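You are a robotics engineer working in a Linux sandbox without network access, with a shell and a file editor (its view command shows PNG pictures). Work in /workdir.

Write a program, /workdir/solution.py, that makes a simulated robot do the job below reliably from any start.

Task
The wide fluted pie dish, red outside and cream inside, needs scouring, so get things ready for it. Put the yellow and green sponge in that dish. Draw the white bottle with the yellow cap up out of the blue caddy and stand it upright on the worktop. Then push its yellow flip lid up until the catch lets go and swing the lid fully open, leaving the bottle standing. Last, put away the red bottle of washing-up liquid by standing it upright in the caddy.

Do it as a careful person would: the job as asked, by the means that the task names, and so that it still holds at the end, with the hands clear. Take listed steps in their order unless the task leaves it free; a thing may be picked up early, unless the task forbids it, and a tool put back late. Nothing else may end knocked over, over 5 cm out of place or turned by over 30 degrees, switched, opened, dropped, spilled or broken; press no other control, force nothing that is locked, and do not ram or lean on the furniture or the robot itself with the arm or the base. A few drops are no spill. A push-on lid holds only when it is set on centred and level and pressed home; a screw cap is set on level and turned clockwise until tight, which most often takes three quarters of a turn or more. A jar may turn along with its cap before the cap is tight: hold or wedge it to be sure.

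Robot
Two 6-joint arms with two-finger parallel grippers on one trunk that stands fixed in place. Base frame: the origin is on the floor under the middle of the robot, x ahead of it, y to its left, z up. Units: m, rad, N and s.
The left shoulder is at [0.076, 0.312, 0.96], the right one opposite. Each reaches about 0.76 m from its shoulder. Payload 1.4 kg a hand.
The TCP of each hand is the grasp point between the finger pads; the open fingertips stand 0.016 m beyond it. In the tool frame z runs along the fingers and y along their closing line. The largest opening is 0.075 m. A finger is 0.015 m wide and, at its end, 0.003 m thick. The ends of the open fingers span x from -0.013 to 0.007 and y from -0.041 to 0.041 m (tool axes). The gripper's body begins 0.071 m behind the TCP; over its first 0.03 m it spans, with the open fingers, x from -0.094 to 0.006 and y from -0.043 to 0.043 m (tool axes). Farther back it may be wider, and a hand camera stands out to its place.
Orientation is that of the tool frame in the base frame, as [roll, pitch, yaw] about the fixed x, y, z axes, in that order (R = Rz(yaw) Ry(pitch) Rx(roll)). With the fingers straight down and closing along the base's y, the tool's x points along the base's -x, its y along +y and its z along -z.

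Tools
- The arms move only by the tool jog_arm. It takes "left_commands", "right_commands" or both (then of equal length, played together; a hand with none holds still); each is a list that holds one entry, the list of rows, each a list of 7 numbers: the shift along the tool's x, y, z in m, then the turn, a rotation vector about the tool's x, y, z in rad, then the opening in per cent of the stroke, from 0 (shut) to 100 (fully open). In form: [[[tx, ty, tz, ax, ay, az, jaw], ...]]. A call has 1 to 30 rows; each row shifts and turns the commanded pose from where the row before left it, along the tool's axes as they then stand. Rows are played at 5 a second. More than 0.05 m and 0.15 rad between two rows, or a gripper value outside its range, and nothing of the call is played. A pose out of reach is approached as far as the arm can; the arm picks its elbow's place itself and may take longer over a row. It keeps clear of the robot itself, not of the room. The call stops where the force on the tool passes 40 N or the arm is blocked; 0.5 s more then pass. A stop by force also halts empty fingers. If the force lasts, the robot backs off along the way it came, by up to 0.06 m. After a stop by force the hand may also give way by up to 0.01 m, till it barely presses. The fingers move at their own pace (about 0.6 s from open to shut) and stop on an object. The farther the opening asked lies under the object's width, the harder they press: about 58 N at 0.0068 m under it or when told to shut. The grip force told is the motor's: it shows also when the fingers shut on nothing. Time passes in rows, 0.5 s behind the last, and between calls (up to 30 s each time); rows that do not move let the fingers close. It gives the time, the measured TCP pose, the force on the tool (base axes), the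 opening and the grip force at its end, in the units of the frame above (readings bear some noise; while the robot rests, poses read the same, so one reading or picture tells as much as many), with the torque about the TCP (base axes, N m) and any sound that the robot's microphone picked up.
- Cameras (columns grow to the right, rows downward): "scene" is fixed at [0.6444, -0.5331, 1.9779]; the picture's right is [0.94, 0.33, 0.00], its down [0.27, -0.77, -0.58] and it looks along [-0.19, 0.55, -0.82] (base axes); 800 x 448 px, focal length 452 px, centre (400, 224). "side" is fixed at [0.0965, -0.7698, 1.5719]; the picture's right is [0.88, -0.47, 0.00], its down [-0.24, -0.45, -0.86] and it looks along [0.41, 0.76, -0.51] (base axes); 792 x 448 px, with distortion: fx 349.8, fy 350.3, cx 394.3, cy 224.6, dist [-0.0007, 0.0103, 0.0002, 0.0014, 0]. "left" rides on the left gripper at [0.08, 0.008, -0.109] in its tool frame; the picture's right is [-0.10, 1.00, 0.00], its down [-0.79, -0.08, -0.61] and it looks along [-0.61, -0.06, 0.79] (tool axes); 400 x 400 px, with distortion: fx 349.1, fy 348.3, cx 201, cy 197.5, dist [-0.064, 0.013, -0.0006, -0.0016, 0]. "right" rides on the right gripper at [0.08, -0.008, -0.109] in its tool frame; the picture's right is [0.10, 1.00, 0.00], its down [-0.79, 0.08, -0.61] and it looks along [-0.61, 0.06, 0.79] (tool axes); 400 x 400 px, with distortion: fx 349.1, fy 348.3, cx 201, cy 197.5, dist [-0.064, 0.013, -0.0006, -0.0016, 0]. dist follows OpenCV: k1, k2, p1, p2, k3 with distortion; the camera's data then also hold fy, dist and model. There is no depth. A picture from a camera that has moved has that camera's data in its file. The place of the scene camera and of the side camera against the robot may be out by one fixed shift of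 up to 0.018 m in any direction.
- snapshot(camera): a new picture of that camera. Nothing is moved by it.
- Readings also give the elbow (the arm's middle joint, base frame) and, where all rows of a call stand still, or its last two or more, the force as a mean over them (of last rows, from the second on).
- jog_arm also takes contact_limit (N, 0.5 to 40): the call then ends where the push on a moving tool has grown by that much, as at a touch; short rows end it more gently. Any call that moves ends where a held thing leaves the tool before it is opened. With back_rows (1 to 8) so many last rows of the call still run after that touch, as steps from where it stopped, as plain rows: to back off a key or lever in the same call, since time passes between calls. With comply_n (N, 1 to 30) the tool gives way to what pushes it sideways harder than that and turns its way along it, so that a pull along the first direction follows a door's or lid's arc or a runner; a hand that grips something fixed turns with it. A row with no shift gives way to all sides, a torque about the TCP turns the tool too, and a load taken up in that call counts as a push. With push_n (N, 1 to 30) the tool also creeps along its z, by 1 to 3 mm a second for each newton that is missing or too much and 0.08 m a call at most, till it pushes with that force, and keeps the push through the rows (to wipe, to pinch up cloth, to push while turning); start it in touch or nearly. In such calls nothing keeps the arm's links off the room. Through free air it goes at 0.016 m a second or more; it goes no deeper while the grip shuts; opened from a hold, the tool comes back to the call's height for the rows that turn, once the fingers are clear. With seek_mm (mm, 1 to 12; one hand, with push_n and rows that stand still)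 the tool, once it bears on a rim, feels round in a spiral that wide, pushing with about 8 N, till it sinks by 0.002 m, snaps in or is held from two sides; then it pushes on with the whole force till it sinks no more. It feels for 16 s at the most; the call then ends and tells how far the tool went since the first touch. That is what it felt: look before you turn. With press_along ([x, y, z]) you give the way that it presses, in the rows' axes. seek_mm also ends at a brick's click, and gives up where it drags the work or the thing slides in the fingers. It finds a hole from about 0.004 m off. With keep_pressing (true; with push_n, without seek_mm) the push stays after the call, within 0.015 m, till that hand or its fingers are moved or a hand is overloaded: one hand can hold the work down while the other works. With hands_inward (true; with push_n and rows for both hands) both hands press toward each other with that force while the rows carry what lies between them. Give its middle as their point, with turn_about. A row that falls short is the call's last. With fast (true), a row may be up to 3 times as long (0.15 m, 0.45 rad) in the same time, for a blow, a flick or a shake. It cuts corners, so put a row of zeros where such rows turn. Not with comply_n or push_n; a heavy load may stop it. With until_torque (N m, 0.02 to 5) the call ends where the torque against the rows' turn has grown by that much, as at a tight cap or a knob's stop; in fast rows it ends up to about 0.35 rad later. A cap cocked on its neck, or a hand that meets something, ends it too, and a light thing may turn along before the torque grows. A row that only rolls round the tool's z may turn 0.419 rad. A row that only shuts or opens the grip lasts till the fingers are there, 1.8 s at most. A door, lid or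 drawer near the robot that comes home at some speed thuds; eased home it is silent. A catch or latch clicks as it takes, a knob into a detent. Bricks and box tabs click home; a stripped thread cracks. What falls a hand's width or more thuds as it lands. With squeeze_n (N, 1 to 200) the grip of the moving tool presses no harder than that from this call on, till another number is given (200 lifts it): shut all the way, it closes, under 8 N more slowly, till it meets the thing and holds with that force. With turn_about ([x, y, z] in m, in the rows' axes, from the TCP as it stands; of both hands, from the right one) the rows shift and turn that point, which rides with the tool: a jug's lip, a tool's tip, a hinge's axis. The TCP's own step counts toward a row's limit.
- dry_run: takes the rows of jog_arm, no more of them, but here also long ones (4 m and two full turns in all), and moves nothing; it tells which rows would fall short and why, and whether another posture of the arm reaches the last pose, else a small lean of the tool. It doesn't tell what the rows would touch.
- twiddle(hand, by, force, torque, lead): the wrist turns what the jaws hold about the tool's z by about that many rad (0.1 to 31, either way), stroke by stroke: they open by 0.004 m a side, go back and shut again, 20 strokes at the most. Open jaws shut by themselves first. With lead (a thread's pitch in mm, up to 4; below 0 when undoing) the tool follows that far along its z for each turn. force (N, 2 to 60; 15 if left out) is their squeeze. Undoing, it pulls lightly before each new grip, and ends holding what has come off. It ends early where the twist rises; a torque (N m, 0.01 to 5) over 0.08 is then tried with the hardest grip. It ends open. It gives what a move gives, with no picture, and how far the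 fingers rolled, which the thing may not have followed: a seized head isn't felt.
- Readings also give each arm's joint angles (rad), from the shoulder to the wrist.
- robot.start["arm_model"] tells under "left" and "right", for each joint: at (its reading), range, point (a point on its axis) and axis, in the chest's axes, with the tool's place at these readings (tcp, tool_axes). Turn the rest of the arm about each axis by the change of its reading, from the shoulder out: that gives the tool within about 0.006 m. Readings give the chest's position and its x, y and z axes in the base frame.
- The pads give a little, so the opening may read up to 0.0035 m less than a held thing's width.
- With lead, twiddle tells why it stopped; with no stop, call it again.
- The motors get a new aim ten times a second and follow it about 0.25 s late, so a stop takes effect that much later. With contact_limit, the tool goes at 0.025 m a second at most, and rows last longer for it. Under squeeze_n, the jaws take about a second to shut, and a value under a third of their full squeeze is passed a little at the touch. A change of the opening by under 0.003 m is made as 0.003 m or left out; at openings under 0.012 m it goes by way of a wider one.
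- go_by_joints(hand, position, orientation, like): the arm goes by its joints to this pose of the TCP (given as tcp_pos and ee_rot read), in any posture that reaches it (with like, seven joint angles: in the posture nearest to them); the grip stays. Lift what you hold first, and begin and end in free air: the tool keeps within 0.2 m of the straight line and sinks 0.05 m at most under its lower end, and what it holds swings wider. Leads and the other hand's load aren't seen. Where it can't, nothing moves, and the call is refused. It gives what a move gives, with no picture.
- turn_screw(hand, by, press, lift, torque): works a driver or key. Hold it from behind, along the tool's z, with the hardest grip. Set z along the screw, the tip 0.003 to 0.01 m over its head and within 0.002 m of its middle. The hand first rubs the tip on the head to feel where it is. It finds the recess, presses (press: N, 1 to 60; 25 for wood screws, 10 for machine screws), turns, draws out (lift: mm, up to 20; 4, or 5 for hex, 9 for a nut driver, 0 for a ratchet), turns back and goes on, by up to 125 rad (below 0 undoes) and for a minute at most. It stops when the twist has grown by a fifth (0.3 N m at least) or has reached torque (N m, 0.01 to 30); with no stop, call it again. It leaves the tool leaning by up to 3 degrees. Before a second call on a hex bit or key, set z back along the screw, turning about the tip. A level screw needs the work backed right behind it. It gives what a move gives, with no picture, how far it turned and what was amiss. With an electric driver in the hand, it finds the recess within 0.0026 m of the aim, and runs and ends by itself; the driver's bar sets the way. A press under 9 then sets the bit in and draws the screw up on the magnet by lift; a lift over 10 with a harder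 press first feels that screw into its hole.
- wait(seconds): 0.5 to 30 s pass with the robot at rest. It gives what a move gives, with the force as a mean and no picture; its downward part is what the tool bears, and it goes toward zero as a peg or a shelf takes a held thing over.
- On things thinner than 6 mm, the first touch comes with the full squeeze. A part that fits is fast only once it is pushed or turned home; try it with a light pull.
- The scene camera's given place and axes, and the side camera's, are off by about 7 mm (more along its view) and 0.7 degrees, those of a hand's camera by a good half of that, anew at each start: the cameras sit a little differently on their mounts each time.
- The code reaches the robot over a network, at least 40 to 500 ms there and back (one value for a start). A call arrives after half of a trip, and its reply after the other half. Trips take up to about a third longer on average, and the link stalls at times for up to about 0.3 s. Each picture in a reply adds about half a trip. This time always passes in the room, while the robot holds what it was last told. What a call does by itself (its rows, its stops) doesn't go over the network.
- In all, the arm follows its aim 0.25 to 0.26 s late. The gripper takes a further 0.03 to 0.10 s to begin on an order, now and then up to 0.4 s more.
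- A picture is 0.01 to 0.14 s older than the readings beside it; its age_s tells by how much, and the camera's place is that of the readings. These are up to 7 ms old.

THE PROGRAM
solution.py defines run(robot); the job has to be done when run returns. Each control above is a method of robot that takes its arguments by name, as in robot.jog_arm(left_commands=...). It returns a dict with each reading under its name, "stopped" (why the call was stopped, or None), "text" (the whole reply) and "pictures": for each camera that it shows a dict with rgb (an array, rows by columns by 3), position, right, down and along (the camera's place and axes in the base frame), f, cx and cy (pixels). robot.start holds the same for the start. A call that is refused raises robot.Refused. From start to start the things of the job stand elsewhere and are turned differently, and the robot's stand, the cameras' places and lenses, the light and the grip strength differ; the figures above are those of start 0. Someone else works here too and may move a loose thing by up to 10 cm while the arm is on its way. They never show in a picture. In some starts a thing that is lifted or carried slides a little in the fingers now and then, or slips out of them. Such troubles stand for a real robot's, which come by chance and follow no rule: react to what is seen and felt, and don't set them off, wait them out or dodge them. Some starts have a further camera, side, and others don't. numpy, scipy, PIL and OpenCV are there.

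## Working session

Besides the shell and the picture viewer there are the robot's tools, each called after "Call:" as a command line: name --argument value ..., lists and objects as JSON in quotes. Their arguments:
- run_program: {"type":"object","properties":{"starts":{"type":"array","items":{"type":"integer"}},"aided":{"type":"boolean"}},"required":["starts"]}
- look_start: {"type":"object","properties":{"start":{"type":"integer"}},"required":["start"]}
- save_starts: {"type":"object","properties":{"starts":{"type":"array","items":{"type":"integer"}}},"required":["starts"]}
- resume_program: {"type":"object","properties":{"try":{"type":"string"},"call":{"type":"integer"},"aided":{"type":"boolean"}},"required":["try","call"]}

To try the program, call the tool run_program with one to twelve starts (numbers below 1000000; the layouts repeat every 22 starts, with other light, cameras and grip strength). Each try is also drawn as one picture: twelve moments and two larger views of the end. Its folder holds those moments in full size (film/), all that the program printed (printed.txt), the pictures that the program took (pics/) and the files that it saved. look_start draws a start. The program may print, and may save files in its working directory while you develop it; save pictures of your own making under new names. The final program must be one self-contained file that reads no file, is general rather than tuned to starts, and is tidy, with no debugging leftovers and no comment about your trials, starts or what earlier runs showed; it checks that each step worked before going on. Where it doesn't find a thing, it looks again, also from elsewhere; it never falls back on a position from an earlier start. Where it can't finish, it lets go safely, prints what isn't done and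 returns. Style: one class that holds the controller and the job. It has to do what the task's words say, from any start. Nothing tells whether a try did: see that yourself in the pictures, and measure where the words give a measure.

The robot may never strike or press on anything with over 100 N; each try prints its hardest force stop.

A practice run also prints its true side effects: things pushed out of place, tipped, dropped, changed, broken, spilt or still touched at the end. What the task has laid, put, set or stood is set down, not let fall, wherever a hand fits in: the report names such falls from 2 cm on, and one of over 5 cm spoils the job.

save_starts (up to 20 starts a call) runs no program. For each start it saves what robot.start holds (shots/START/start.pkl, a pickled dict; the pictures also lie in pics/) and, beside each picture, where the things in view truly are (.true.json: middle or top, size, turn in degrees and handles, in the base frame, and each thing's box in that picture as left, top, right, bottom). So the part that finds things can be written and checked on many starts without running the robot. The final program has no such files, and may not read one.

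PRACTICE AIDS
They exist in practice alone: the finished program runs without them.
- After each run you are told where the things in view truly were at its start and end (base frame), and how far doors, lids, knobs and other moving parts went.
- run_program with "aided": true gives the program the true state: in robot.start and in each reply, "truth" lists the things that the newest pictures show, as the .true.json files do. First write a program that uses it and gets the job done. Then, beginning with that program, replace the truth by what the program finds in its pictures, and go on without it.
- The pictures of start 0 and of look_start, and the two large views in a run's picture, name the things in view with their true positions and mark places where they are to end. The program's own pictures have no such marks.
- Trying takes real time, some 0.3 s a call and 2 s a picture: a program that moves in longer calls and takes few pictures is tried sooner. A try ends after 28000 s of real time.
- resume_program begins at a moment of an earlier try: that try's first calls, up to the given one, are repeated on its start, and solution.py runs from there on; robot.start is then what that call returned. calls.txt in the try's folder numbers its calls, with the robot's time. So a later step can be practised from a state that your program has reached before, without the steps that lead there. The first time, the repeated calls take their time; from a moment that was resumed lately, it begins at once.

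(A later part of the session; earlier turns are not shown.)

```bash
cd /workdir && cat src/c_vision.py
```

```text
# ---------------------------------------------------------------- pictures

def make_view(picture):
    """A picture with its camera; axes holds the camera's right, down and along as rows, and glint is the width in
    pixels up to which a gap in a colour is taken for a highlight."""
    rgb = cv2.GaussianBlur(np.asarray(picture['rgb'], np.float32), (0, 0), 0.7)
    pixels = rgb[::4, ::4].reshape(-1, 3) + 1
    grey = pixels[(pixels.min(1) > 0.65 * pixels.max(1)) & (pixels.max(1) < 245)]
    rgb /= np.median(np.vstack([grey / grey.mean(1, keepdims=True), np.ones((100, 3))]), 0)
    return SimpleNamespace(
        rgb=rgb, clear=np.ones(rgb.shape[:2], np.float32), colours={}, glint=1,
        position=np.array(picture['position'], float),
        axes=Rotation.from_matrix([picture['right'], picture['down'], picture['along']]).as_matrix(),
        focal=np.array([picture['f'], picture.get('fy', picture['f'])]), centre=np.array([picture['cx'], picture['cy']]),
        dist=np.array(picture.get('dist', np.zeros(5)), float))


def project(view, points):
    local = (points - view.position) @ view.axes.T
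    xy = np.clip(local[..., :2] / np.maximum(local[..., 2:], 0.005), -2.5, 2.5)
    x, y = xy[..., 0], xy[..., 1]
    r2 = x * x + y * y
    k1, k2, p1, p2, k3 = view.dist
    gain = 1 + r2 * (k1 + r2 * (k2 + r2 * k3))
    bent = np.stack([x * gain + 2 * p1 * x * y + p2 * (r2 + 2 * x * x),
                     y * gain + 2 * p2 * x * y + p1 * (r2 + 2 * y * y)], -1)
    return bent * view.focal + view.centre


def paint(view, image, points, value):
    """Fill the part of an image that a convex body covers."""
    cv2.fillConvexPoly(image, cv2.convexHull(np.round(project(view, points)).astype(np.int32)), value)


def hide(view, points):
    """Mark the part of the picture behind a convex body as telling nothing."""
    paint(view, view.clear, points, 0)


def sample(image, pixels):
    """Image values at fractional pixels; zero outside the picture."""
    flat = pixels.reshape(-1, 2).astype(np.float32)
    count = len(flat)
    flat = np.pad(flat, ((0, 1024 - count % 1024), (0, 0)))
    values = cv2.remap(image, flat.reshape(-1, 1024, 2), None, cv2.INTER_LINEAR, borderValue=0)
    return values.ravel()[:count].reshape(pixels.shape[:-1])


def colour(view, name):
    """How strongly each pixel shows the colour, and whether it counts as that colour."""
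    if name not in view.colours:
        r, g, b = np.moveaxis(view.rgb, 2, 0)
        if name == 'foam':
            strength = np.minimum(r, g)
            member = (colour(view, 'yellow')[1] > 0) | (strength > 185)
        elif name == 'blue':
            strength = b - r
            member = (strength > 0.33 * b + 6) & (b - g > 0.17 * b + 2)
        elif name == 'red':
            strength = r - np.maximum(g, b)
            member = strength > 0.45 * r + 8
        elif name == 'yellow':
            strength = np.minimum(r, g) - b
            member = (strength > 0.26 * r + 8) & (g > 0.66 * r)
        elif name == 'green':
            strength = np.minimum(g - (r + b) / 2, g - r)
            member = (g - (r + b) / 2 > 0.05 * g + 3) & (g - r > 0.03 * g + 1) & (r < 185)
        elif name == 'pale':
            strength = view.rgb.min(2)
            member = (strength > 100) & (strength > 0.6 * view.rgb.max(2))
        else:
            strength = -60 * np.log(g + 10)
            member = g < 0.8 * cv2.dilate(g, np.ones((15, 15), np.uint8))
        images = strength, member.astype(np.float32)
        if name in ('yellow', 'red', 'blue'):
            kernel = cv2.getStructuringElement(cv2.MORPH_ELLIPSE, (view.glint, view.glint))
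            images = [cv2.morphologyEx(image, cv2.MORPH_CLOSE, kernel) for image in images]
        view.colours[name] = images
    return view.colours[name]


def outline(view, shape, state, count=90):
    """Points on a shape's silhouette (in its own frame), their outward normals in the picture and their colours."""
    pose = frame_of(state)
    pixels = [project(view, carried(pose, points)) for _, points in shape]
    hulls = [cv2.convexHull(p.astype(np.float32), returnPoints=False)[:, 0] for p in pixels]
    sides = [np.roll(p[hull], -1, 0) - p[hull] for p, hull in zip(pixels, hulls)]
    lengths = [np.linalg.norm(side, axis=1) + 1e-9 for side in sides]
    normals = [np.c_[side[:, 1], -side[:, 0]] / length[:, None] for side, length in zip(sides, lengths)]
    spacing = np.clip(np.linalg.norm([length.sum() for length in lengths]) / count, 1.5, 400 / count)
    depths = [np.linalg.norm(carried(pose, points).mean(0) - view.position) for _, points in shape]
    found = []
    for i, (name, points) in enumerate(shape):
        ends = np.cumsum(lengths[i])
        along = np.arange(0, ends[-1], spacing)
        side = np.searchsorted(ends, along, 'right')
        part = (1 - (ends[side] - along) / lengths[i][side])[:, None]
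        spots = points[hulls[i][side]] * (1 - part) + points[np.roll(hulls[i], -1)[side]] * part
        border = project(view, carried(pose, spots))
        keep = np.ones(len(spots), bool)
        for j, (other, _) in enumerate(shape):
            if j != i and not (name == 'green' and depths[i] < depths[j]):
                beyond = border + (1 + view.glint / 2 if other == name else 1.5) * normals[i][side]
                gap = ((beyond[:, None] - pixels[j][hulls[j]]) * normals[j]).sum(2).max(1)
                keep &= gap > (0 if other == name or j > i else -3)
        found.append((spots[keep], normals[i][side][keep], np.full(keep.sum(), name, object)))
    return [np.concatenate(column) for column in zip(*found)]


def shares(names, pale):
    """How much each point of an outline counts: each colour alike, but pale less, as walls and shade mimic its edges."""
    weights = np.array([(pale if name == 'pale' else 1) / max((names == name).sum(), 10) for name in names])
    return weights / weights.sum()


def search(view, shape, states, shifts, band):
    """Among the states, each moved by each shift, the one that best has the shape's colours just inside its
    silhouette and not just outside. Gives its score and that state."""
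    blur = 0.5 * band * view.focal[0] / np.linalg.norm(placed(states[len(states) // 2], shape[0][1]).mean(0) - view.position)
    images = {name: cv2.GaussianBlur(colour(view, name)[1] * view.clear, (0, 0), np.clip(blur, 0.5, 10))
              for name, _ in shape}
    best = 0.0, states[0]
    for state in states:
        spots, normals, names = outline(view, shape, state, 44)
        points, outward = placed(state, spots), band * normals @ view.axes[:2]
        score = np.zeros(len(shifts))
        for name in set(names):
            mine = names == name
            inside = sample(images[name], project(view, (points - outward)[mine] + shifts[:, None]))
            outside = sample(images[name], project(view, (points + outward)[mine] + shifts[:, None]))
            score += (inside - outside) @ shares(names, 0.25)[mine]
        if score.max() > best[0]:
            best = score.max(), state + np.r_[shifts[score.argmax()], 0, 0, 0]
    return best


def edges(view, name, pixels, normals, reach):
    """How far along each normal the colour ends; NaN where it does not within reach."""
    strength, member = colour(view, name)
    steps = np.arange(-reach - 3, reach + 3.1, 0.5)
    line = pixels[:, None] + steps[:, None] * normals[:, None]
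    values, within, clear = sample(strength, line), sample(member, line), sample(view.clear, line)
    fall = np.maximum(values[:, 4:-8] - values[:, 8:-4], 0)
    wanted = (within[:, :-12] + within[:, 2:-10] > 0.8) & (within[:, 12:] < 0.6)
    if name == 'pale':
        values = np.array([sample(channel, line) for channel in cv2.split(view.rgb)])
        fall = np.linalg.norm(values[..., 4:-8] - values[..., 8:-4], axis=0)
        wanted = (fall > 8) & (fall >= np.roll(fall, 1, 1)) & (fall >= np.roll(fall, -1, 1))
    steps = steps[6:-6]
    merit = fall * wanted * (clear[:, 12:] > 0.9) * np.exp(-0.5 * (steps / reach) ** 2)
    weight = fall ** 2 * (abs(steps - steps[merit.argmax(1)][:, None]) < 1.6) + 1e-9
    return np.where(merit.max(1) > 2, (weight * steps).sum(1) / weight.sum(1), np.nan)


def fit(view, shape, state, prior, spread, reaches=(10, 7, 5, 3, 3, 3)):
    """Pull the shape's silhouette onto its colours' edges. Gives the state, and which share of its first colour's
    edges was found."""
    spread, support = np.maximum(spread, 1e-6), 0.0
    for reach in reaches:
        spots, normals, names = outline(view, shape, state)
        pixels, *moved = project(view, placed(state + 1e-5 * np.eye(7, 6, -1), spots))
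        misses = np.full(len(spots), np.nan)
        for name in set(names):
            mine = names == name
            misses[mine] = edges(view, name, pixels[mine], normals[mine], reach)
        seen = sample(view.clear, pixels) > 0.9
        good = seen & np.isfinite(misses)
        rows, misses = ((np.array(moved) - pixels) * normals).sum(2).T[good] / 1e-5, misses[good]
        main = names == shape[0][0]
        support = (abs(misses[main[good]]) < 2).sum() / max((seen & main).sum(), min(0.4 * main.sum(), 20), 1)
        share, change = 0.25 * good.sum() * shares(names[good], 0.8), np.zeros(6)
        for scale in (0.7 * reach, 0.45 * reach, 0.3 * reach):
            weight = share / (1 + ((misses - rows @ change) / scale) ** 2) ** 2
            change = np.linalg.solve(rows.T @ (rows * weight[:, None]) + np.diag(spread ** -2),
                                     rows.T @ (weight * misses) + (prior - state) / spread ** 2)
        state = state + change
    return state, support


def contrast(view, shape, state):
    """How well the picture's edges, of whatever colour, run along the shape's silhouette."""
    spots, normals, _ = outline(view, shape, state)
    pixels = project(view, placed(state, spots))
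    steps = [sample(channel, pixels + 2 * normals) - sample(channel, pixels - 2 * normals) for channel in cv2.split(view.rgb)]
    return np.average(np.sqrt(np.linalg.norm(steps, axis=0)), weights=sample(view.clear, pixels) + 1e-6)


def find(view, thing, guess, reach=0.12, heights=(0.0,)):
    """State of a thing within reach of a guess, or None if the picture doesn't show it there."""
    cells = int(np.ceil(reach / 0.13))
    middles, steps = np.linspace(-reach, reach, 2 * cells + 1)[1::2], np.arange(-reach, reach, 0.007 * cells) / cells
    states = guess + mesh(middles, middles, [0], np.radians(thing.yaws), [0], [0])
    states = states[(abs(states[:, 0] - EDGE - 0.27) < 0.27 + reach / cells) | (cells == 1)]
    score, state = search(view, thing.shape, states, mesh(steps, steps, heights), thing.band)
    spread = [0.02, 0.02, np.ptp(heights) / 4, 0.3 if len(thing.yaws) > 1 else 0, 0, 0]
    state, support = fit(view, thing.shape, state, state, spread, (4, 3, 3))
    return state if score > 0.25 and support > 0.35 else None


def coverage(view, shape, state):
    """How many pixels of a shape show its colours, less those that show no thing's colour at all."""
    bare = 1 - np.max([colour(view, name)[1] for name in ('red', 'blue', 'yellow', 'green', 'pale')], 0)
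    votes = np.zeros_like(bare)
    for name, points in sorted(shape, key=lambda one: -np.linalg.norm(placed(state, one[1]).mean(0) - view.position)):
        mask = np.zeros(bare.shape, np.uint8)
        paint(view, mask, placed(state, points), 1)
        votes = np.where(mask, colour(view, name)[1] - bare, votes)
    return (votes * view.clear).sum()


def has_moved(view, thing, before, now):
    """Whether the picture speaks for a new state rather than the old one, even if that is partly hidden."""
    if distance(before, now) < 0.012:
        return False
    old, new = (search(view, thing.shape, state[None], np.zeros((1, 3)), thing.band)[0] for state in (before, now))
    seen = sample(view.clear, project(view, placed(before, outline(view, thing.shape, before)[0]))).mean()
    return new > old + 0.4 * (1 - seen) ** 2


def raised(shape, height):
    """The shape with its origin moved up to this height."""
    return [(name, points - height * UP) for name, points in shape]


def locate(view, shapes, height, guess, yaws, reach):
    """State of a thing that a hand's camera sees from close by, within reach of a guess, and in any of these shapes;
    and how well it fits.

    The hand's readings are some degrees off, so the thing seems to lean: here, about its point at the given height."""
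    shapes = [raised(shape, height) for shape in shapes]
    guess = guess + np.r_[height * UP, 0, 0, 0]
    ray = unit(guess[:3] - view.position)
    view.glint = 1 + 2 * round(0.005 * view.focal[0] / np.linalg.norm(guess[:3] - view.position))
    across = unit(np.cross(ray, view.axes[0]))
    steps = np.arange(-reach, reach + 1e-6, 0.004)
    shifts = mesh(steps, steps, np.linspace(-reach, reach, 5)) @ np.array([across, np.cross(ray, across), ray])
    states = guess + np.outer(np.radians(yaws), np.eye(6)[3])
    _, state, shape = max(((*search(view, shape, states, shifts, 0.005), shape) for shape in shapes), key=lambda found: found[0])
    prior, spread = np.r_[guess[:3], state[3:]], [reach / 2] * 3 + [0.3 if len(yaws) > 1 else 0.1, 0.06, 0.06]
    state, _ = fit(view, shape, state, prior, spread)
    leans = np.outer(np.arange(-9, 9.1, 0.5) * DEG, np.r_[0, 0, 0, 0, unit(ray[:2])])
    state = max(np.r_[state[:4], 0, 0] + leans, key=lambda state: contrast(view, shape, state))
    state, support = fit(view, shape, state, prior, spread, (4, 3, 3))
    return np.r_[state[:3] - height * UP, guess[3] + wrap(state[3] - guess[3], np.pi), state[4:]], support


def lid_angle(view, state):
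    """How far the flip lid is open on the white bottle, for the state that locate has given."""
    height, steps = THINGS['white bottle'].height, np.arange(-0.006, 0.0061, 0.002)
    states, shifts = state[None] + np.r_[height * UP, 0, 0, 0], mesh(steps, steps, steps)
    return max(LID_ANGLES, key=lambda angle: search(view, raised(white_bottle(angle)[:2], height), states, shifts, 0.002)[0])
```

```bash
cd /workdir && cat src/d_arm.py src/e_room.py src/f_grips.py
```

```text
# ---------------------------------------------------------------- the arms

BASE = {'left': np.array([0.06, 0.3, 0.96]), 'right': np.array([0.06, -0.3, 0.96])}
OTHER = {'left': 'right', 'right': 'left'}
SHOULDER, UPPER, FORE, WRIST = 0.02, 0.264, np.hypot(0.245, 0.06), 0.074
CRANK = np.arctan2(0.06, 0.245)
WRIST_TO_TCP = np.array([0.044, 0.0, 0.166])
LOWEST = np.array([-2.0, -1.536, CRANK + 0.1, -1.536, -1.536, -2.06])
HIGHEST = np.array([2.0, 2.06, 3.05, 1.536, 1.536, 2.06])
STIFFNESS = np.array([80.0, 80.0, 80.0, 10.0, 10.0, 10.0])        # N m / rad
FRICTION = np.array([0.008, 0.014, 0.012, 0.007, 0.008, 0.006])   # rad that a moving joint trails its aim
STROKE = 0.075
DRIFT = np.array([0.025, 0.025, 0.035])                           # how far the readings' error varies with the posture
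HEAVY = 3.9             # a load that bends the wrist so far that jog_arm, unlike go_by_joints, takes the arm for blocked

# Corners of one open finger's tip, of that whole finger and of the palm, in the tool frame.
FINGERTIP = np.array([[0.0058, 0.0463, -0.014], [0.0055, 0.0428, 0.002], [0.005, 0.0402, 0.016],
                      [0.0042, 0.0378, 0.016], [-0.0065, 0.0376, 0.016], [-0.02, 0.0376, 0.001]])
FINGER = np.vstack([FINGERTIP, [[0.007, 0.066, -0.056], [0.007, 0.0376, -0.056], [-0.065, 0.0376, -0.04],
                                [-0.065, 0.06, -0.056]]])
PALM = mesh([-0.1, 0.007], [-0.07, 0.07], [-0.056, -0.06])
NAIL = (-0.0015, 0.0, 0.016)        # the end of the shut fingers
MIRROR = np.array([1, -1, 1])


def pointing(heading, pitch, roll=0.0):
    """Tool axes with the fingers along a heading and pitched down; at zero roll they close level, camera below."""
    heading, pitch, roll = np.broadcast_arrays(heading, pitch, roll)
    angles = np.stack([heading, pitch + np.pi / 2, roll], -1)
    return Rotation.from_euler('ZYZ', angles.reshape(-1, 3)).as_matrix().reshape(heading.shape + (3, 3))


def reaching(point, axes, spot):
    """The pose with these axes that puts a spot of the tool on a point."""
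    return frame(point - axes @ np.asarray(spot, float), axes)


def backed(pose, way):
    """The pose drawn back along the fingers."""
    return shifted(pose, -way * pose[..., :3, 2])


def facing(hand, out=0.22, height=0.22, pitch=30 * DEG, heading=0.0):
    """A pose in front of the worktop, facing it; by default the one in which the hand is parked."""
    return frame(BASE[hand] + out * level(heading) + height * UP, pointing(heading, pitch))


def forward(hand, joints):
    """The tool's pose, and a point on each joint's axis with its direction."""
    swing, lift, elbow, bend, side, roll = np.moveaxis(joints[..., None], -2, 0)
    out = level(swing[..., 0])
    across = np.cross(UP, out)
    shoulder = BASE[hand] + SHOULDER * out
    middle = shoulder + UPPER * (np.sin(lift) * out + np.cos(lift) * UP)
    slope = lift + elbow - CRANK
    cuff = middle + FORE * (np.sin(slope) * out + np.cos(slope) * UP)
    ahead = np.sin(lift + elbow + bend) * out + np.cos(lift + elbow + bend) * UP
    wrist = cuff + WRIST * ahead
    under = np.cross(across, ahead)
    z = np.cos(side) * ahead + np.sin(side) * across
    x = np.cos(roll) * under + np.sin(roll) * np.cross(z, under)
    axes = np.stack([x, np.cross(z, x), z], -1)
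    return (frame(wrist + axes @ WRIST_TO_TCP, axes),
            np.stack([BASE[hand] + 0 * out, shoulder, middle, cuff, wrist, wrist], -2),
            np.stack([UP + 0 * out, across, across, across, -under, z], -2))


def inverse(hand, pose):
    """Joint angles for a pose. Out of reach, the elbow comes out beyond its range, the more the farther."""
    x, z = pose[..., :3, 0], pose[..., :3, 2]
    wrist = pose[..., :3, 3] - pose[..., :3, :3] @ WRIST_TO_TCP - BASE[hand]
    swing = np.arctan2(wrist[..., 1], wrist[..., 0])
    out = level(swing)
    side = np.arcsin(np.clip((z * np.cross(UP, out)).sum(-1), -1, 1))
    pitch = np.arctan2(-z[..., 2], (z * out).sum(-1))
    under = -np.sin(pitch)[..., None] * out - np.cos(pitch)[..., None] * UP
    roll = np.arctan2((x * np.cross(z, under)).sum(-1), (x * under).sum(-1))
    far = (wrist * out).sum(-1) - SHOULDER - WRIST * np.cos(pitch)
    high = wrist[..., 2] + WRIST * np.sin(pitch)
    span = np.hypot(far, high)
    lift = np.arctan2(far, high) - np.arccos(np.clip((span ** 2 + UPPER ** 2 - FORE ** 2) / (2 * span * UPPER), -1, 1))
    elbow = CRANK + np.arccos(np.clip((span ** 2 - UPPER ** 2 - FORE ** 2) / (2 * UPPER * FORE), -1, 1))
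    bend = pitch + np.pi / 2 - lift - elbow
    return np.stack([swing, lift, elbow - 5 * np.maximum(span - UPPER - FORE, 0), bend, side, roll], -1)


def slack(joints):
    """How far the joints are from the nearest end of their ranges."""
    return np.minimum(joints - LOWEST, HIGHEST - joints).min(-1)


def yielding(hand, joints, force, spot=(0.0, 0.0, 0.0)):
    """How far each soft joint gives under a force that acts at a spot of the tool."""
    pose, points, axes = forward(hand, joints)
    lever = carried(pose, np.array([spot], float)) - points
    return (axes * np.cross(lever, np.asarray(force, float)[..., None, :])).sum(-1) / STIFFNESS


def rows_through(poses):
    """Rows for jog_arm that lead from each pose to the next: one each, or more where one would be too long."""
    for start, end in zip(poses, poses[1:]):
        way = max(np.linalg.norm((end - start)[:3, 3]) / 0.049, np.linalg.norm(turn_between(start, end)) / 0.148)
        for pose in straight(start, end, int(way) + 1):
            yield [*(pose - start)[:3, 3] @ start[:3, :3], *turn_between(start, pose)]
            start = pose


def corners_of(postures):
    """The few postures of a path between which the joints can move evenly, and not too far at a time."""
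    first = 0
    for last in range(1, len(postures)):
        chord, ways = postures[last] - postures[first], np.array(postures[first:last]) - postures[first]
        aside = ways - np.outer(ways @ chord, chord) / (chord @ chord + 1e-9)
        if abs(aside).max() > 0.015 or abs(chord).max() > 0.4:
            first = last - 1
            yield postures[first]
    yield postures[-1]


# ---------------------------------------------------------------- room to move

# Balls [x, y, z, radius] in the tool frame; a finger's are given for shut jaws.
FINGER_BALLS = np.array([[-0.001, 0.001, 0.010, 0.006], [-0.007, 0.002, -0.004, 0.011], [-0.005, 0.005, -0.024, 0.012],
                         [-0.03, 0.005, -0.024, 0.012], [-0.008, 0.013, -0.045, 0.015], [-0.05, 0.013, -0.045, 0.015]])
HAND_BALLS = np.vstack([mesh([-0.012, -0.05, -0.085], [-0.027, 0, 0.027], [-0.078], [0.02]),
                        mesh([-0.044], [0], [-0.11, -0.14, -0.17], [0.036]),
                        mesh([0, 0.025, 0.05], [0], [-0.123], [0.012]), [[0.081, 0, -0.118, 0.022]]])

# The worktop and the robot's trunk, each as a state with a block like those of the things.
FURNITURE = [(np.array([EDGE + 1, 0, 0, 0]), [1, 2, 0.001, 0, 0, 0]), (np.zeros(4), [0.05, 0.05, 0.05, 1, 0, 0])]


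def arm_balls(hand, joints, opening):
    """Centres and radii of balls that cover the fingers, then the hand and the forearm."""
    pose, points, _ = forward(hand, joints)
    finger = FINGER_BALLS + [0, opening / 2, 0, 0]
    balls = np.vstack([finger, finger * [*MIRROR, 1], HAND_BALLS])
    part = np.linspace(0, 1, 6)[:, None]
    forearm = points[..., 2:3, :] * (1 - part) + points[..., 3:4, :] * part
    return np.concatenate([carried(pose, balls[:, :3]), forearm], -2), np.r_[balls[:, 3], np.full(len(part), 0.045)]


def room(centres, radii, blocks):
    """Least distance from the balls to the blocks; below zero inside one."""
    xs, ys, zs = np.ascontiguousarray(np.moveaxis(centres - TOP * UP, -1, 0), np.float32)
    least = np.ones(xs.shape, np.float32)
    for state, (length, width, corner, height, wall, middle) in blocks:
        x, y, yaw = (state[..., i, None].astype(np.float32) for i in (0, 1, 3))
        u = abs((xs - x) * np.cos(yaw) + (ys - y) * np.sin(yaw)) - (length - corner)
        v = abs((ys - y) * np.cos(yaw) - (xs - x) * np.sin(yaw) - middle) - (width - corner)
        beside = corner_distance(u, v) - corner
        least = np.minimum(least, corner_distance(abs(beside) - wall / 2 if wall else beside, zs - height))
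    return (least - radii).min(-1)


def solid(blocks):
    return [(state, [*block[:4], 0, block[5]]) for state, block in blocks]


def corner_distance(u, v):
    """Signed distance from the quadrant in which u and v are both negative."""
    return np.sqrt(np.maximum(u, 0) ** 2 + np.maximum(v, 0) ** 2) + np.minimum(np.maximum(u, v), 0)


def apart(first, second):
    """Least distance between two sets of balls."""
    (a, a_radii), (b, b_radii) = [(centres.astype(np.float32), radii.astype(np.float32)) for centres, radii in (first, second)]
    squares = (a * a).sum(-1)[..., :, None] + (b * b).sum(-1)[..., None, :] - 2 * a @ np.swapaxes(b, -1, -2)
    return (np.sqrt(np.maximum(squares, 0)) - a_radii[:, None] - b_radii).min((-1, -2))


def crowding(margin):
    """Cost of a margin: 1 for none, falling off quickly with room to spare."""
    return np.exp(-np.maximum(margin, 0) / 0.012) + np.maximum(-margin, 0) / 0.003


# ---------------------------------------------------------------- grips; all of these take stacks of choices as well

def nearest(heading, line):
    """Of the two ways along a line, the heading that is nearer to the given one."""
    return heading - wrap(heading - line, np.pi)


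def grip_on(thing, state, choice):
    """The tool's pose on a thing, for a choice of [heading, pitch, roll, way off its middle]."""
    heading, pitch, roll, off = choice.T
    if thing.name == 'sponge':
        heading = nearest(heading, state[..., 3])
    point = state[..., :3] + (thing.height + 0.02 * abs(roll))[..., None] * UP - off[..., None] * level(heading)
    return reaching(point, turn(roll[..., None] * level(heading)) @ pointing(heading, pitch), thing.spot)


def held_as(thing, state, choice):
    """The tool's pose in the frame of the thing it holds; the pads take out the roll as they shut."""
    return np.linalg.inv(frame_of(state)) @ grip_on(thing, state, choice * [1, 1, 0, 1])


def landing(name, site, origin, grip, choice):
    """A held thing's poses over a site and on it, for a choice of [x, y, lean, way short, the hand's heading]."""
    x, y, lean, short, heading = choice.T
    yaw = origin[..., 3]
    foot = origin[..., :3] + x[..., None] * level(yaw) + y[..., None] * level(yaw + np.pi / 2) + SITES[site].floor * UP
    upright = turn((heading - np.arctan2(-grip[..., 0, 1], grip[..., 1, 1]))[..., None] * UP)
    leaning = frame(foot + 0.045 * np.sin(lean)[..., None] * UP, turn(lean[..., None] * level(heading - np.pi / 2)) @ upright)
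    hover = shifted(leaning, SITES[site].lift * UP - short[..., None] * level(heading))
    return hover, leaning if name == 'sponge' else frame(foot, upright)


def raising(thing, state, choice, part):
    """A tipped bottle's own pose, and the tool's on its cap, part of the way up, for a choice within RAISING_CHOICES.

    The bottle turns on the edge of its foot, and its cap turns between the pads."""
    heading, first, last, swing, drag = choice.T
    side, across = np.sign(thing.tilt), state[3] + np.pi / 2
    start = frame_of(state) @ thing.own
    edge = carried(start, np.array([[0, -0.022 * side, 0]]))[0]
    axes = turn(part * swing[..., None] * UP) @ turn(-part * thing.tilt * DEG * level(state[3]))
    own = frame(edge - axes @ edge - min(1.3 * part, 1) * side * drag[..., None] * level(across), axes) @ start
    tool = pointing(nearest(heading, across) + part * swing, first + part * (last - first))
    return own, reaching(own[..., :3, 3] + THINGS[thing.name].height * own[..., :3, 2], tool, thing.spot)


def holding(state, choice):
    """The left hand's pose on the white bottle's body, for a choice within LID_CHOICES."""
    height, pitch, _ = choice.T
    return frame_of(state) @ reaching(height[..., None] * UP, pointing(0.0, pitch), (0, 0, 0.008))


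def lid_dislike(choice):
    """A steep left hand, or a right one with little slant, lets the left hand hide the cap from the right camera."""
    _, pitch, slant = choice.T
    return (pitch / (15 * DEG)) ** 2 + (slant / (14 * DEG) - 1) ** 2


def touching(state, choice, point, pitch=0.0):
    """The right hand's pose, flat on its side, with the end of its shut fingers at a point of the white bottle."""
    return frame_of(state) @ reaching(np.array(point), pointing(np.pi / 2 + choice.T[2], pitch, np.pi / 2), NAIL)
```

```bash
cd /workdir && cat src/z1_motion.py src/z2_look.py
```

```text
# ---------------------------------------------------------------- the controller and the job

class Job:
    """Things are kept where the scene camera sees them; each arm has an offset from there to its own readings."""

    def __init__(self, robot):
        self.robot = robot
        self.reading = dict(robot.start)
        self.random = np.random.default_rng(0)
        self.things = {}                # each thing's state
        self.tilts = dict.fromkeys(THINGS, 0)
        self.shown = {}                 # where the scene camera last showed each thing
        self.unsure = set(THINGS)       # things that have to be seen again before their place is relied on
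        self.lid = 0.0                  # the flip lid's angle when it was last seen
        self.lid_pushes, self.lid_swung = 0, False
        self.border = None              # y beyond which other things may stand on the worktop
        self.usual_offset = None
        self.legs = ()                  # the way that the held thing is to go
        self.arms = {}
        for hand in BASE:
            pose = self.pose(hand)
            self.arms[hand] = SimpleNamespace(
                aim=pose, goal=inverse(hand, pose), sense=np.zeros(6), jaw=100.0, force=np.zeros(3), spot=np.zeros(3),
                offset=np.zeros(3), lean=np.zeros(3), mount=np.zeros(6), holds=None, grip=None)
            self.forget(hand)

    # ---- readings

    def pose(self, hand):
        axes = Rotation.from_euler('xyz', self.reading[hand + '_ee_rot']).as_matrix()
        return frame(self.reading[hand + '_tcp_pos'], axes)

    def joints(self, hand):
        return inverse(hand, self.pose(hand))

    def gap(self, hand):
        return self.reading[hand + '_finger_gap']

    def grips(self, hand):
        """Whether the hand still has what it has picked up."""
        return self.arms[hand].holds is not None and self.gap(hand) > 0.012

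    def target(self, hand):
        """The pose that the tool was last sent to."""
        return forward(hand, self.arms[hand].goal)[0]

    def miss(self, hand):
        return (self.pose(hand) - self.target(hand))[:3, 3]

    # ---- moving

    def jog(self, hand, rows, **options):
        rows = [[*map(float, row), self.arms[hand].jaw] for row in rows]
        self.reading.update(self.robot.jog_arm(**{hand + '_commands': [rows]}, **options))
        self.check_stop(hand)

    def go(self, hand, pose):
        """Command a pose outright."""
        self.reading.update(self.robot.go_by_joints(
            hand=hand, position=pose[:3, 3].tolist(), like=self.reading[hand + '_joint angles'],
            orientation=Rotation.from_matrix(pose[:3, :3]).as_euler('xyz').tolist()))
        self.arms[hand].aim = pose

    def relax(self, hand):
        """Go on from the pose that the tool has, whatever it was told before."""
        self.arms[hand].goal, self.arms[hand].force = self.joints(hand), np.zeros(3)
        self.go(hand, self.pose(hand))

    def check_stop(self, hand):
        reason = self.reading['stopped']
        if reason:
            self.relax(hand)
            raise RuntimeError(f'the {hand} arm stopped: {reason}')

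    def play(self, hand, goals, force=None):
        """Lead the joints through the goals, aiming off for friction and for the force on the tool.

        Without a force the move is through free air, and where it ends teaches the arm's model."""
        arm, free = self.arms[hand], force is None
        force = -arm.model[12] * UP if free else force
        goals = np.atleast_2d(goals)
        if slack(goals).min() < -0.02:
            raise RuntimeError(f'a pose is out of reach of the {hand} arm')
        forces = np.linspace(force if free else arm.force, force, len(goals) + 1)[1:]
        aims, before = [], self.joints(hand)
        for goal, give in zip(goals, yielding(hand, goals, forces, arm.spot)):
            moves = abs(goal - before) > 0.002
            arm.sense, before = np.where(moves, np.sign(goal - before), arm.sense), np.where(moves, goal, before)
            aims.append(np.clip(goal - give + arm.sense * arm.model[:6] + arm.model[6:12], LOWEST, HIGHEST))
        arm.goal, arm.force = goals[-1], force
        if arm.holds and force[2] < -HEAVY:
            for aim in corners_of(aims):
                self.go(hand, forward(hand, aim)[0])
                self.check_stop(hand)
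        else:
            poses = [arm.aim, *forward(hand, np.array(aims))[0]]
            rows, arm.aim = [*rows_through(poses), np.zeros(6)], poses[-1]
            for first in range(0, len(rows), 30):
                self.jog(hand, rows[first:first + 30])
        if arm.holds and not self.grips(hand):
            raise RuntimeError(f'the {arm.holds} has left the {hand} hand')
        if free:
            self.learn(hand)

    def forget(self, hand):
        """Start the arm's model afresh: each joint's friction, each joint's steady offset, and the weight in the hand."""
        arm = self.arms[hand]
        arm.model, arm.doubt = np.r_[FRICTION, np.zeros(7)], np.diag(np.r_[0.6 * FRICTION, 0.3 * FRICTION, 0] ** 2)

    def learn(self, hand):
        """Kalman step on the arm's model, from how far the resting joints stand off their aims."""
        arm, joints = self.arms[hand], self.joints(hand)
        rows = np.c_[np.diag(arm.sense), np.eye(6), -yielding(hand, joints, -UP, arm.spot)]
        arm.doubt += np.diag(np.r_[0.08 * FRICTION, 0.15 * FRICTION, 0] ** 2)
        gain = arm.doubt @ rows.T @ np.linalg.inv(rows @ arm.doubt @ rows.T + np.diag((0.3 * FRICTION) ** 2))
        arm.model += gain @ np.clip(inverse(hand, arm.aim) - joints - rows @ arm.model, -0.05, 0.05)
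        arm.doubt -= gain @ rows @ arm.doubt

    def bear(self, hand, weight):
        """Tell the arm's model what the hand is expected to bear from now on."""
        arm = self.arms[hand]
        arm.doubt[12, :] = arm.doubt[:, 12] = 0
        arm.model[12], arm.doubt[12, 12] = weight, (0.15 * weight) ** 2

    def line(self, hand, pose, step=0.025, force=None):
        """Move the tool straight to a pose, slowing down at the end."""
        start = self.target(hand)
        way = np.linalg.norm((pose - start)[:3, 3]) + 0.2 * np.linalg.norm(turn_between(start, pose))
        poses = straight(start, pose, 4 * (int(way / step) + 1))
        self.play(hand, inverse(hand, poses[[*range(2, len(poses), 4), -1]]), force)

    def swing(self, hand, *postures, step=0.11):
        """Move the joints evenly through these postures."""
        corners = np.array([self.arms[hand].goal, *postures])
        ways = np.r_[0, np.cumsum(abs(np.diff(corners, axis=0)).max(1) + 1e-6)]
        stops = np.linspace(0, ways[-1], int(ways[-1] / step) + 2)[1:]
        self.play(hand, np.transpose([np.interp(stops, ways, angles) for angles in corners.T]))

    def settle(self, hand, within):
        """In free air, aim again until the tool reads where it should be."""
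        for _ in range(2):
            if np.linalg.norm(self.miss(hand)) > within:
                self.play(hand, self.arms[hand].goal)
        if np.linalg.norm(self.miss(hand)) > 4 * within:
            raise RuntimeError(f'something is in the way of the {hand} arm')

    def jaws(self, hand, opening, squeeze=200):
        self.arms[hand].jaw = 100 * opening / STROKE
        self.jog(hand, np.zeros((3, 6)), squeeze_n=squeeze)

    def travel(self, hand, pose):
        """Move to a pose by a way that keeps clear of the things and of the other arm, and keeps a bottle upright."""
        arm, other = self.arms[hand], OTHER[hand]
        start, end = arm.goal, inverse(hand, pose)
        blocks, opening = self.blocks(hand, self.things, arm.holds), self.gap(hand)
        centres, radii = arm_balls(other, self.joints(other), self.gap(other))
        other_arm = centres + arm.offset - self.arms[other].offset, radii

        def corners(detours):
            return np.linspace(start, end, 4) + np.pad(detours.reshape(-1, 2, 6), ((0, 0), (1, 1), (0, 0)))

        def margins(detours, count):
            joints = np.linspace(corners(detours)[:, :-1], corners(detours)[:, 1:], count + 1)[1:]
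            found = [self.margin(hand, joints, opening, blocks, arm.model[12]),
                     apart(arm_balls(hand, joints, opening), other_arm)]
            if arm.holds:
                load = forward(hand, joints)[0] @ np.linalg.inv(arm.grip)
                found.append(self.load_margin(hand, self.thing(arm.holds), load, blocks + FURNITURE))
                if arm.holds != 'sponge':
                    found.append(0.2 * (25 * DEG - np.arccos(np.clip(load[..., 2, 2], -1, 1))))
            return np.min(found, 0)

        def cost(detours):
            length = np.linalg.norm(np.diff(corners(detours), axis=1), axis=2).sum(1)
            return crowding(margins(detours, 8) - 0.02).mean((0, 2)) + 0.1 * length

        detours = np.zeros((1, 12))
        for enough, spread in ((0.04, 0.3), (0.01, 0.6), (0.003, 1.0)):
            if margins(detours, 20).min() < enough:
                found, least = minimise(cost, [(-spread, spread)] * 12, self.random, rounds=16, size=50)
                detours = found[None] if least < cost(detours)[0] else detours
        margin = margins(detours, 20)
        if margin.min() < min(0, margin[0, 0, 0] - 0.003, margin[-1, 0, -1] - 0.003):
            raise RuntimeError(f'there is no clear way for the {hand} arm')
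        self.swing(hand, *corners(detours)[0, 1:], step=0.07 if arm.holds else 0.11)

    def park(self, hand):
        if abs(self.arms[hand].goal - inverse(hand, facing(hand))).max() > 0.01:
            self.travel(hand, facing(hand))

    # ---- looking

    def picture(self, camera):
        return self.robot.snapshot(camera=camera)['pictures'][camera]

    def calibrate(self, hand, picture):
        """Find how the hand's camera sits on its mount from where it shows the open fingertips. Tells if that worked."""
        pose, view = self.pose(hand), make_view(picture)
        view.position, view.axes = (view.position - pose[:3, 3]) @ pose[:3, :3], view.axes @ pose[:3, :3]
        tips, steps = [piece('dark', FINGERTIP), piece('dark', FINGERTIP * MIRROR)], np.arange(-0.009, 0.0091, 0.0015)
        _, state = search(view, tips, np.zeros((1, 6)), mesh(steps, steps, steps) @ view.axes, 0.0015)
        state, support = fit(view, tips, state, np.zeros(6), [0.006] * 3 + [0.008] * 3)
        if support > 0.5:
            self.arms[hand].mount = state
        return support > 0.5

    def hand_view(self, hand):
        view, pose = make_view(self.picture(hand)), self.pose(hand)
        mend = pose @ np.linalg.inv(pose @ frame_of(self.arms[hand].mount))
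        view.position, view.axes = carried(mend, view.position[None])[0], view.axes @ mend[:3, :3].T
        for other in BASE:
            finger, shift = FINGER + [0, (self.gap(other) - STROKE) / 2, 0], self.shift(hand) - self.shift(other)
            for part in (finger, finger * MIRROR, PALM):
                points = carried(self.pose(other), part) + shift[:3]
                if other == hand or ((points - view.position) @ view.axes[2]).min() > 0.01:
                    hide(view, points)
        view.clear = cv2.erode(view.clear, np.ones((5, 5), np.uint8))
        return view

    def shift(self, hand):
        """What to add to a state to have it in terms of one arm's readings."""
        return np.r_[self.arms[hand].offset, 0, 0, 0]

    def known(self, hand, name):
        return self.things[name] + self.shift(hand)

    def site_of(self, name):
        """What a thing stands on."""
        x, y, _ = abs(carried(np.linalg.inv(frame_of(self.things['caddy'])), self.things[name][None, :3])[0])
        if x < 0.18 and y < 0.13:
            return 'caddy'
        return 'dish' if distance(self.things[name], self.things['dish']) < 0.12 else 'worktop'

    def thing(self, name):
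        return posture(name, self.tilts[name], self.lid)

    def recognise(self, view, name, thorough, heights=(0.0,)):
        """A thing's state and tilt in a picture, or None. If it doesn't show where it was, a thorough search tries
        farther off, and with the thing tipped over."""
        if name not in self.things:
            state = find(view, self.thing(name), np.array([EDGE + 0.27, -0.05, TOP, -np.pi / 2, 0, 0]), 0.65, heights)
            return None if state is None else (state, 0)
        guess = self.things[name]
        found = [(find(view, self.thing(name), guess, heights=heights), self.tilts[name])]
        if thorough and (found[0][0] is None or distance(found[0][0], guess) > 0.03):
            found += [(find(view, posture(name, tilt, self.lid), guess, 0.26, heights), tilt) for tilt in [0, *THINGS[name].tilts]]
        return max([(state, tilt) for state, tilt in found if state is not None], default=None,
                   key=lambda one: coverage(view, posture(name, one[1], self.lid).shape, one[0]) * (0.8 if one[1] else 1))

    def survey(self, at_rest=False):
        """Look for changes with the scene camera; tells if there are any. A thing that it shows as before stays as it
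        is known, since a hand's camera may have seen it better."""
        view, changed = make_view(self.picture('scene')), False
        disc = ring(1, 1, 0, count=12) @ view.axes
        for hand, arm in self.arms.items():
            for centre, radius in zip(*arm_balls(hand, self.joints(hand), self.gap(hand))):
                hide(view, centre - arm.offset + (radius + 0.008) * disc)
        held = {arm.holds: hand for hand, arm in self.arms.items()}
        for name in THINGS:
            if name in held:
                state, off = self.follow(held[name], view)
                changed |= off > 0.008
            else:
                found, before = self.recognise(view, name, at_rest), self.shown.get(name)
                if found and (before is None or found[1] != before[1] or has_moved(view, self.thing(name), before[0], found[0])):
                    self.shown[name], self.things[name], self.tilts[name] = found, found[0].copy(), found[1]
                    self.unsure.discard(name)
                    changed = True
                elif before and not found and at_rest:
                    self.doubt(name)
                state = self.things.get(name)
            if state is not None and name.endswith('bottle') and (name in held or name not in self.unsure):
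                for _, points in self.thing(name).shape:
                    hide(view, placed(state, points.mean(0) + 1.15 * (points - points.mean(0))))
        return changed

    def doubt(self, name):
        """Take a thing's place as unknown until any camera shows it."""
        self.unsure.add(name)
        self.shown.pop(name, None)

    def follow(self, hand, view):
        """Keep track of the held thing. Gives its state, and how far off that the scene camera showed it.

        Only the red bottle shows well enough in the hand to correct the arm's offset by it."""
        arm, name = self.arms[hand], self.arms[hand].holds
        pose = self.pose(hand) @ np.linalg.inv(arm.grip)
        state = np.r_[state_of(pose)[:4], np.cross(UP, pose[:3, 2])[:2]] - self.shift(hand)
        seen = find(view, self.thing(name), state, 0.05) if name == 'red bottle' else None
        off = 0.0 if seen is None else distance(seen, state)
        if off:
            arm.offset, state = arm.offset + (state - seen)[:3], np.r_[seen[:3], state[3:]]
        self.things[name] = np.r_[state[:2], TOP, state[3], 0, 0]
        return state, off

    def look_for(self, name):
        """Search the worktop for a thing with the hands' cameras."""
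        for hand, inward in (('right', 1), ('left', -1)):
            for heading in inward * np.array([25, 50, 0]) * DEG:
                self.travel(hand, facing(hand, 0.26, 0.16, 60 * DEG, heading))
                found = self.recognise(self.hand_view(hand), name, True, np.linspace(-0.03, 0.03, 3))
                if found:
                    self.things[name], self.tilts[name] = found[0] - self.shift(hand), found[1]
                    self.unsure.discard(name)
                    return self.park(hand)
            self.park(hand)
        self.doubt(name)
        raise RuntimeError(f'the {name} is nowhere to be seen')

    def take_stock(self):
        """With the hands out of the way, find where everything is."""
        self.survey(at_rest=True)
        for name in sorted(self.unsure):
            self.look_for(name)
        for name in ('sponge', 'white bottle', 'red bottle'):
            self.things[name][2] = TOP + SITES[self.site_of(name)].floor
        if self.border is None:
            self.border = min(state[1] for state in self.things.values()) - 0.14

    def register(self):
        """Tie the scene camera to the arms by a look at a bottle from above, where nothing is in the way."""
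        self.survey(at_rest=True)
        hand, name = ('right', 'red bottle') if 'red bottle' in self.things else ('left', 'white bottle')
        if name in self.unsure:
            self.look_for(name)
        cap = self.things[name][:3] + THINGS[name].height * UP
        heading = np.arctan2(*(cap - BASE[hand])[[1, 0]])
        self.travel(hand, reaching(cap, pointing(heading, 45 * DEG), (-0.02, 0, 0.12)))
        self.sight(hand, name, 0.08)
        self.park(hand)
        self.arms[OTHER[hand]].offset = self.usual_offset = self.arms[hand].offset * [1, 1, 0]

    def sight(self, hand, name, reach, height=None):
        """Look at a thing with a hand's camera and correct that arm's offset by it, as far as that is plausible, and
        the thing's state by the rest. Gives by how much the thing's state has changed for that arm."""
        arm, thing, guess, view = self.arms[hand], self.thing(name), self.known(hand, name), self.hand_view(hand)
        any_lid = name == 'white bottle' and self.lid_pushes > 0 and not thing.tilt
        shapes = [white_bottle(angle) for angle in LID_ANGLES] if any_lid else [thing.shape]
        yaws = thing.yaws if reach > 0.03 and (name == 'sponge' or thing.tilt) else [0]
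        state, support = locate(view, shapes, thing.height, guess, yaws, reach)
        if support < 0.3 or np.linalg.norm((state - guess)[:3]) > 1.5 * reach + 0.01:
            self.unsure.add(name)
            raise RuntimeError(f'the {hand} camera does not show the {name} where it should be')
        if any_lid:
            self.lid = lid_angle(view, state)
        arm.lean = np.r_[state[4:], 0]
        state[:3] += np.cross(arm.lean, UP) * ((height or thing.height) - thing.height)
        arm.offset = arm.offset + (state - guess)[:3]
        if self.usual_offset is not None:
            arm.offset = np.clip(arm.offset, self.usual_offset - DRIFT, self.usual_offset + DRIFT)
        self.things[name] = np.r_[state[:4], 0, 0] - self.shift(hand)
        return (state - guess)[:4]
```

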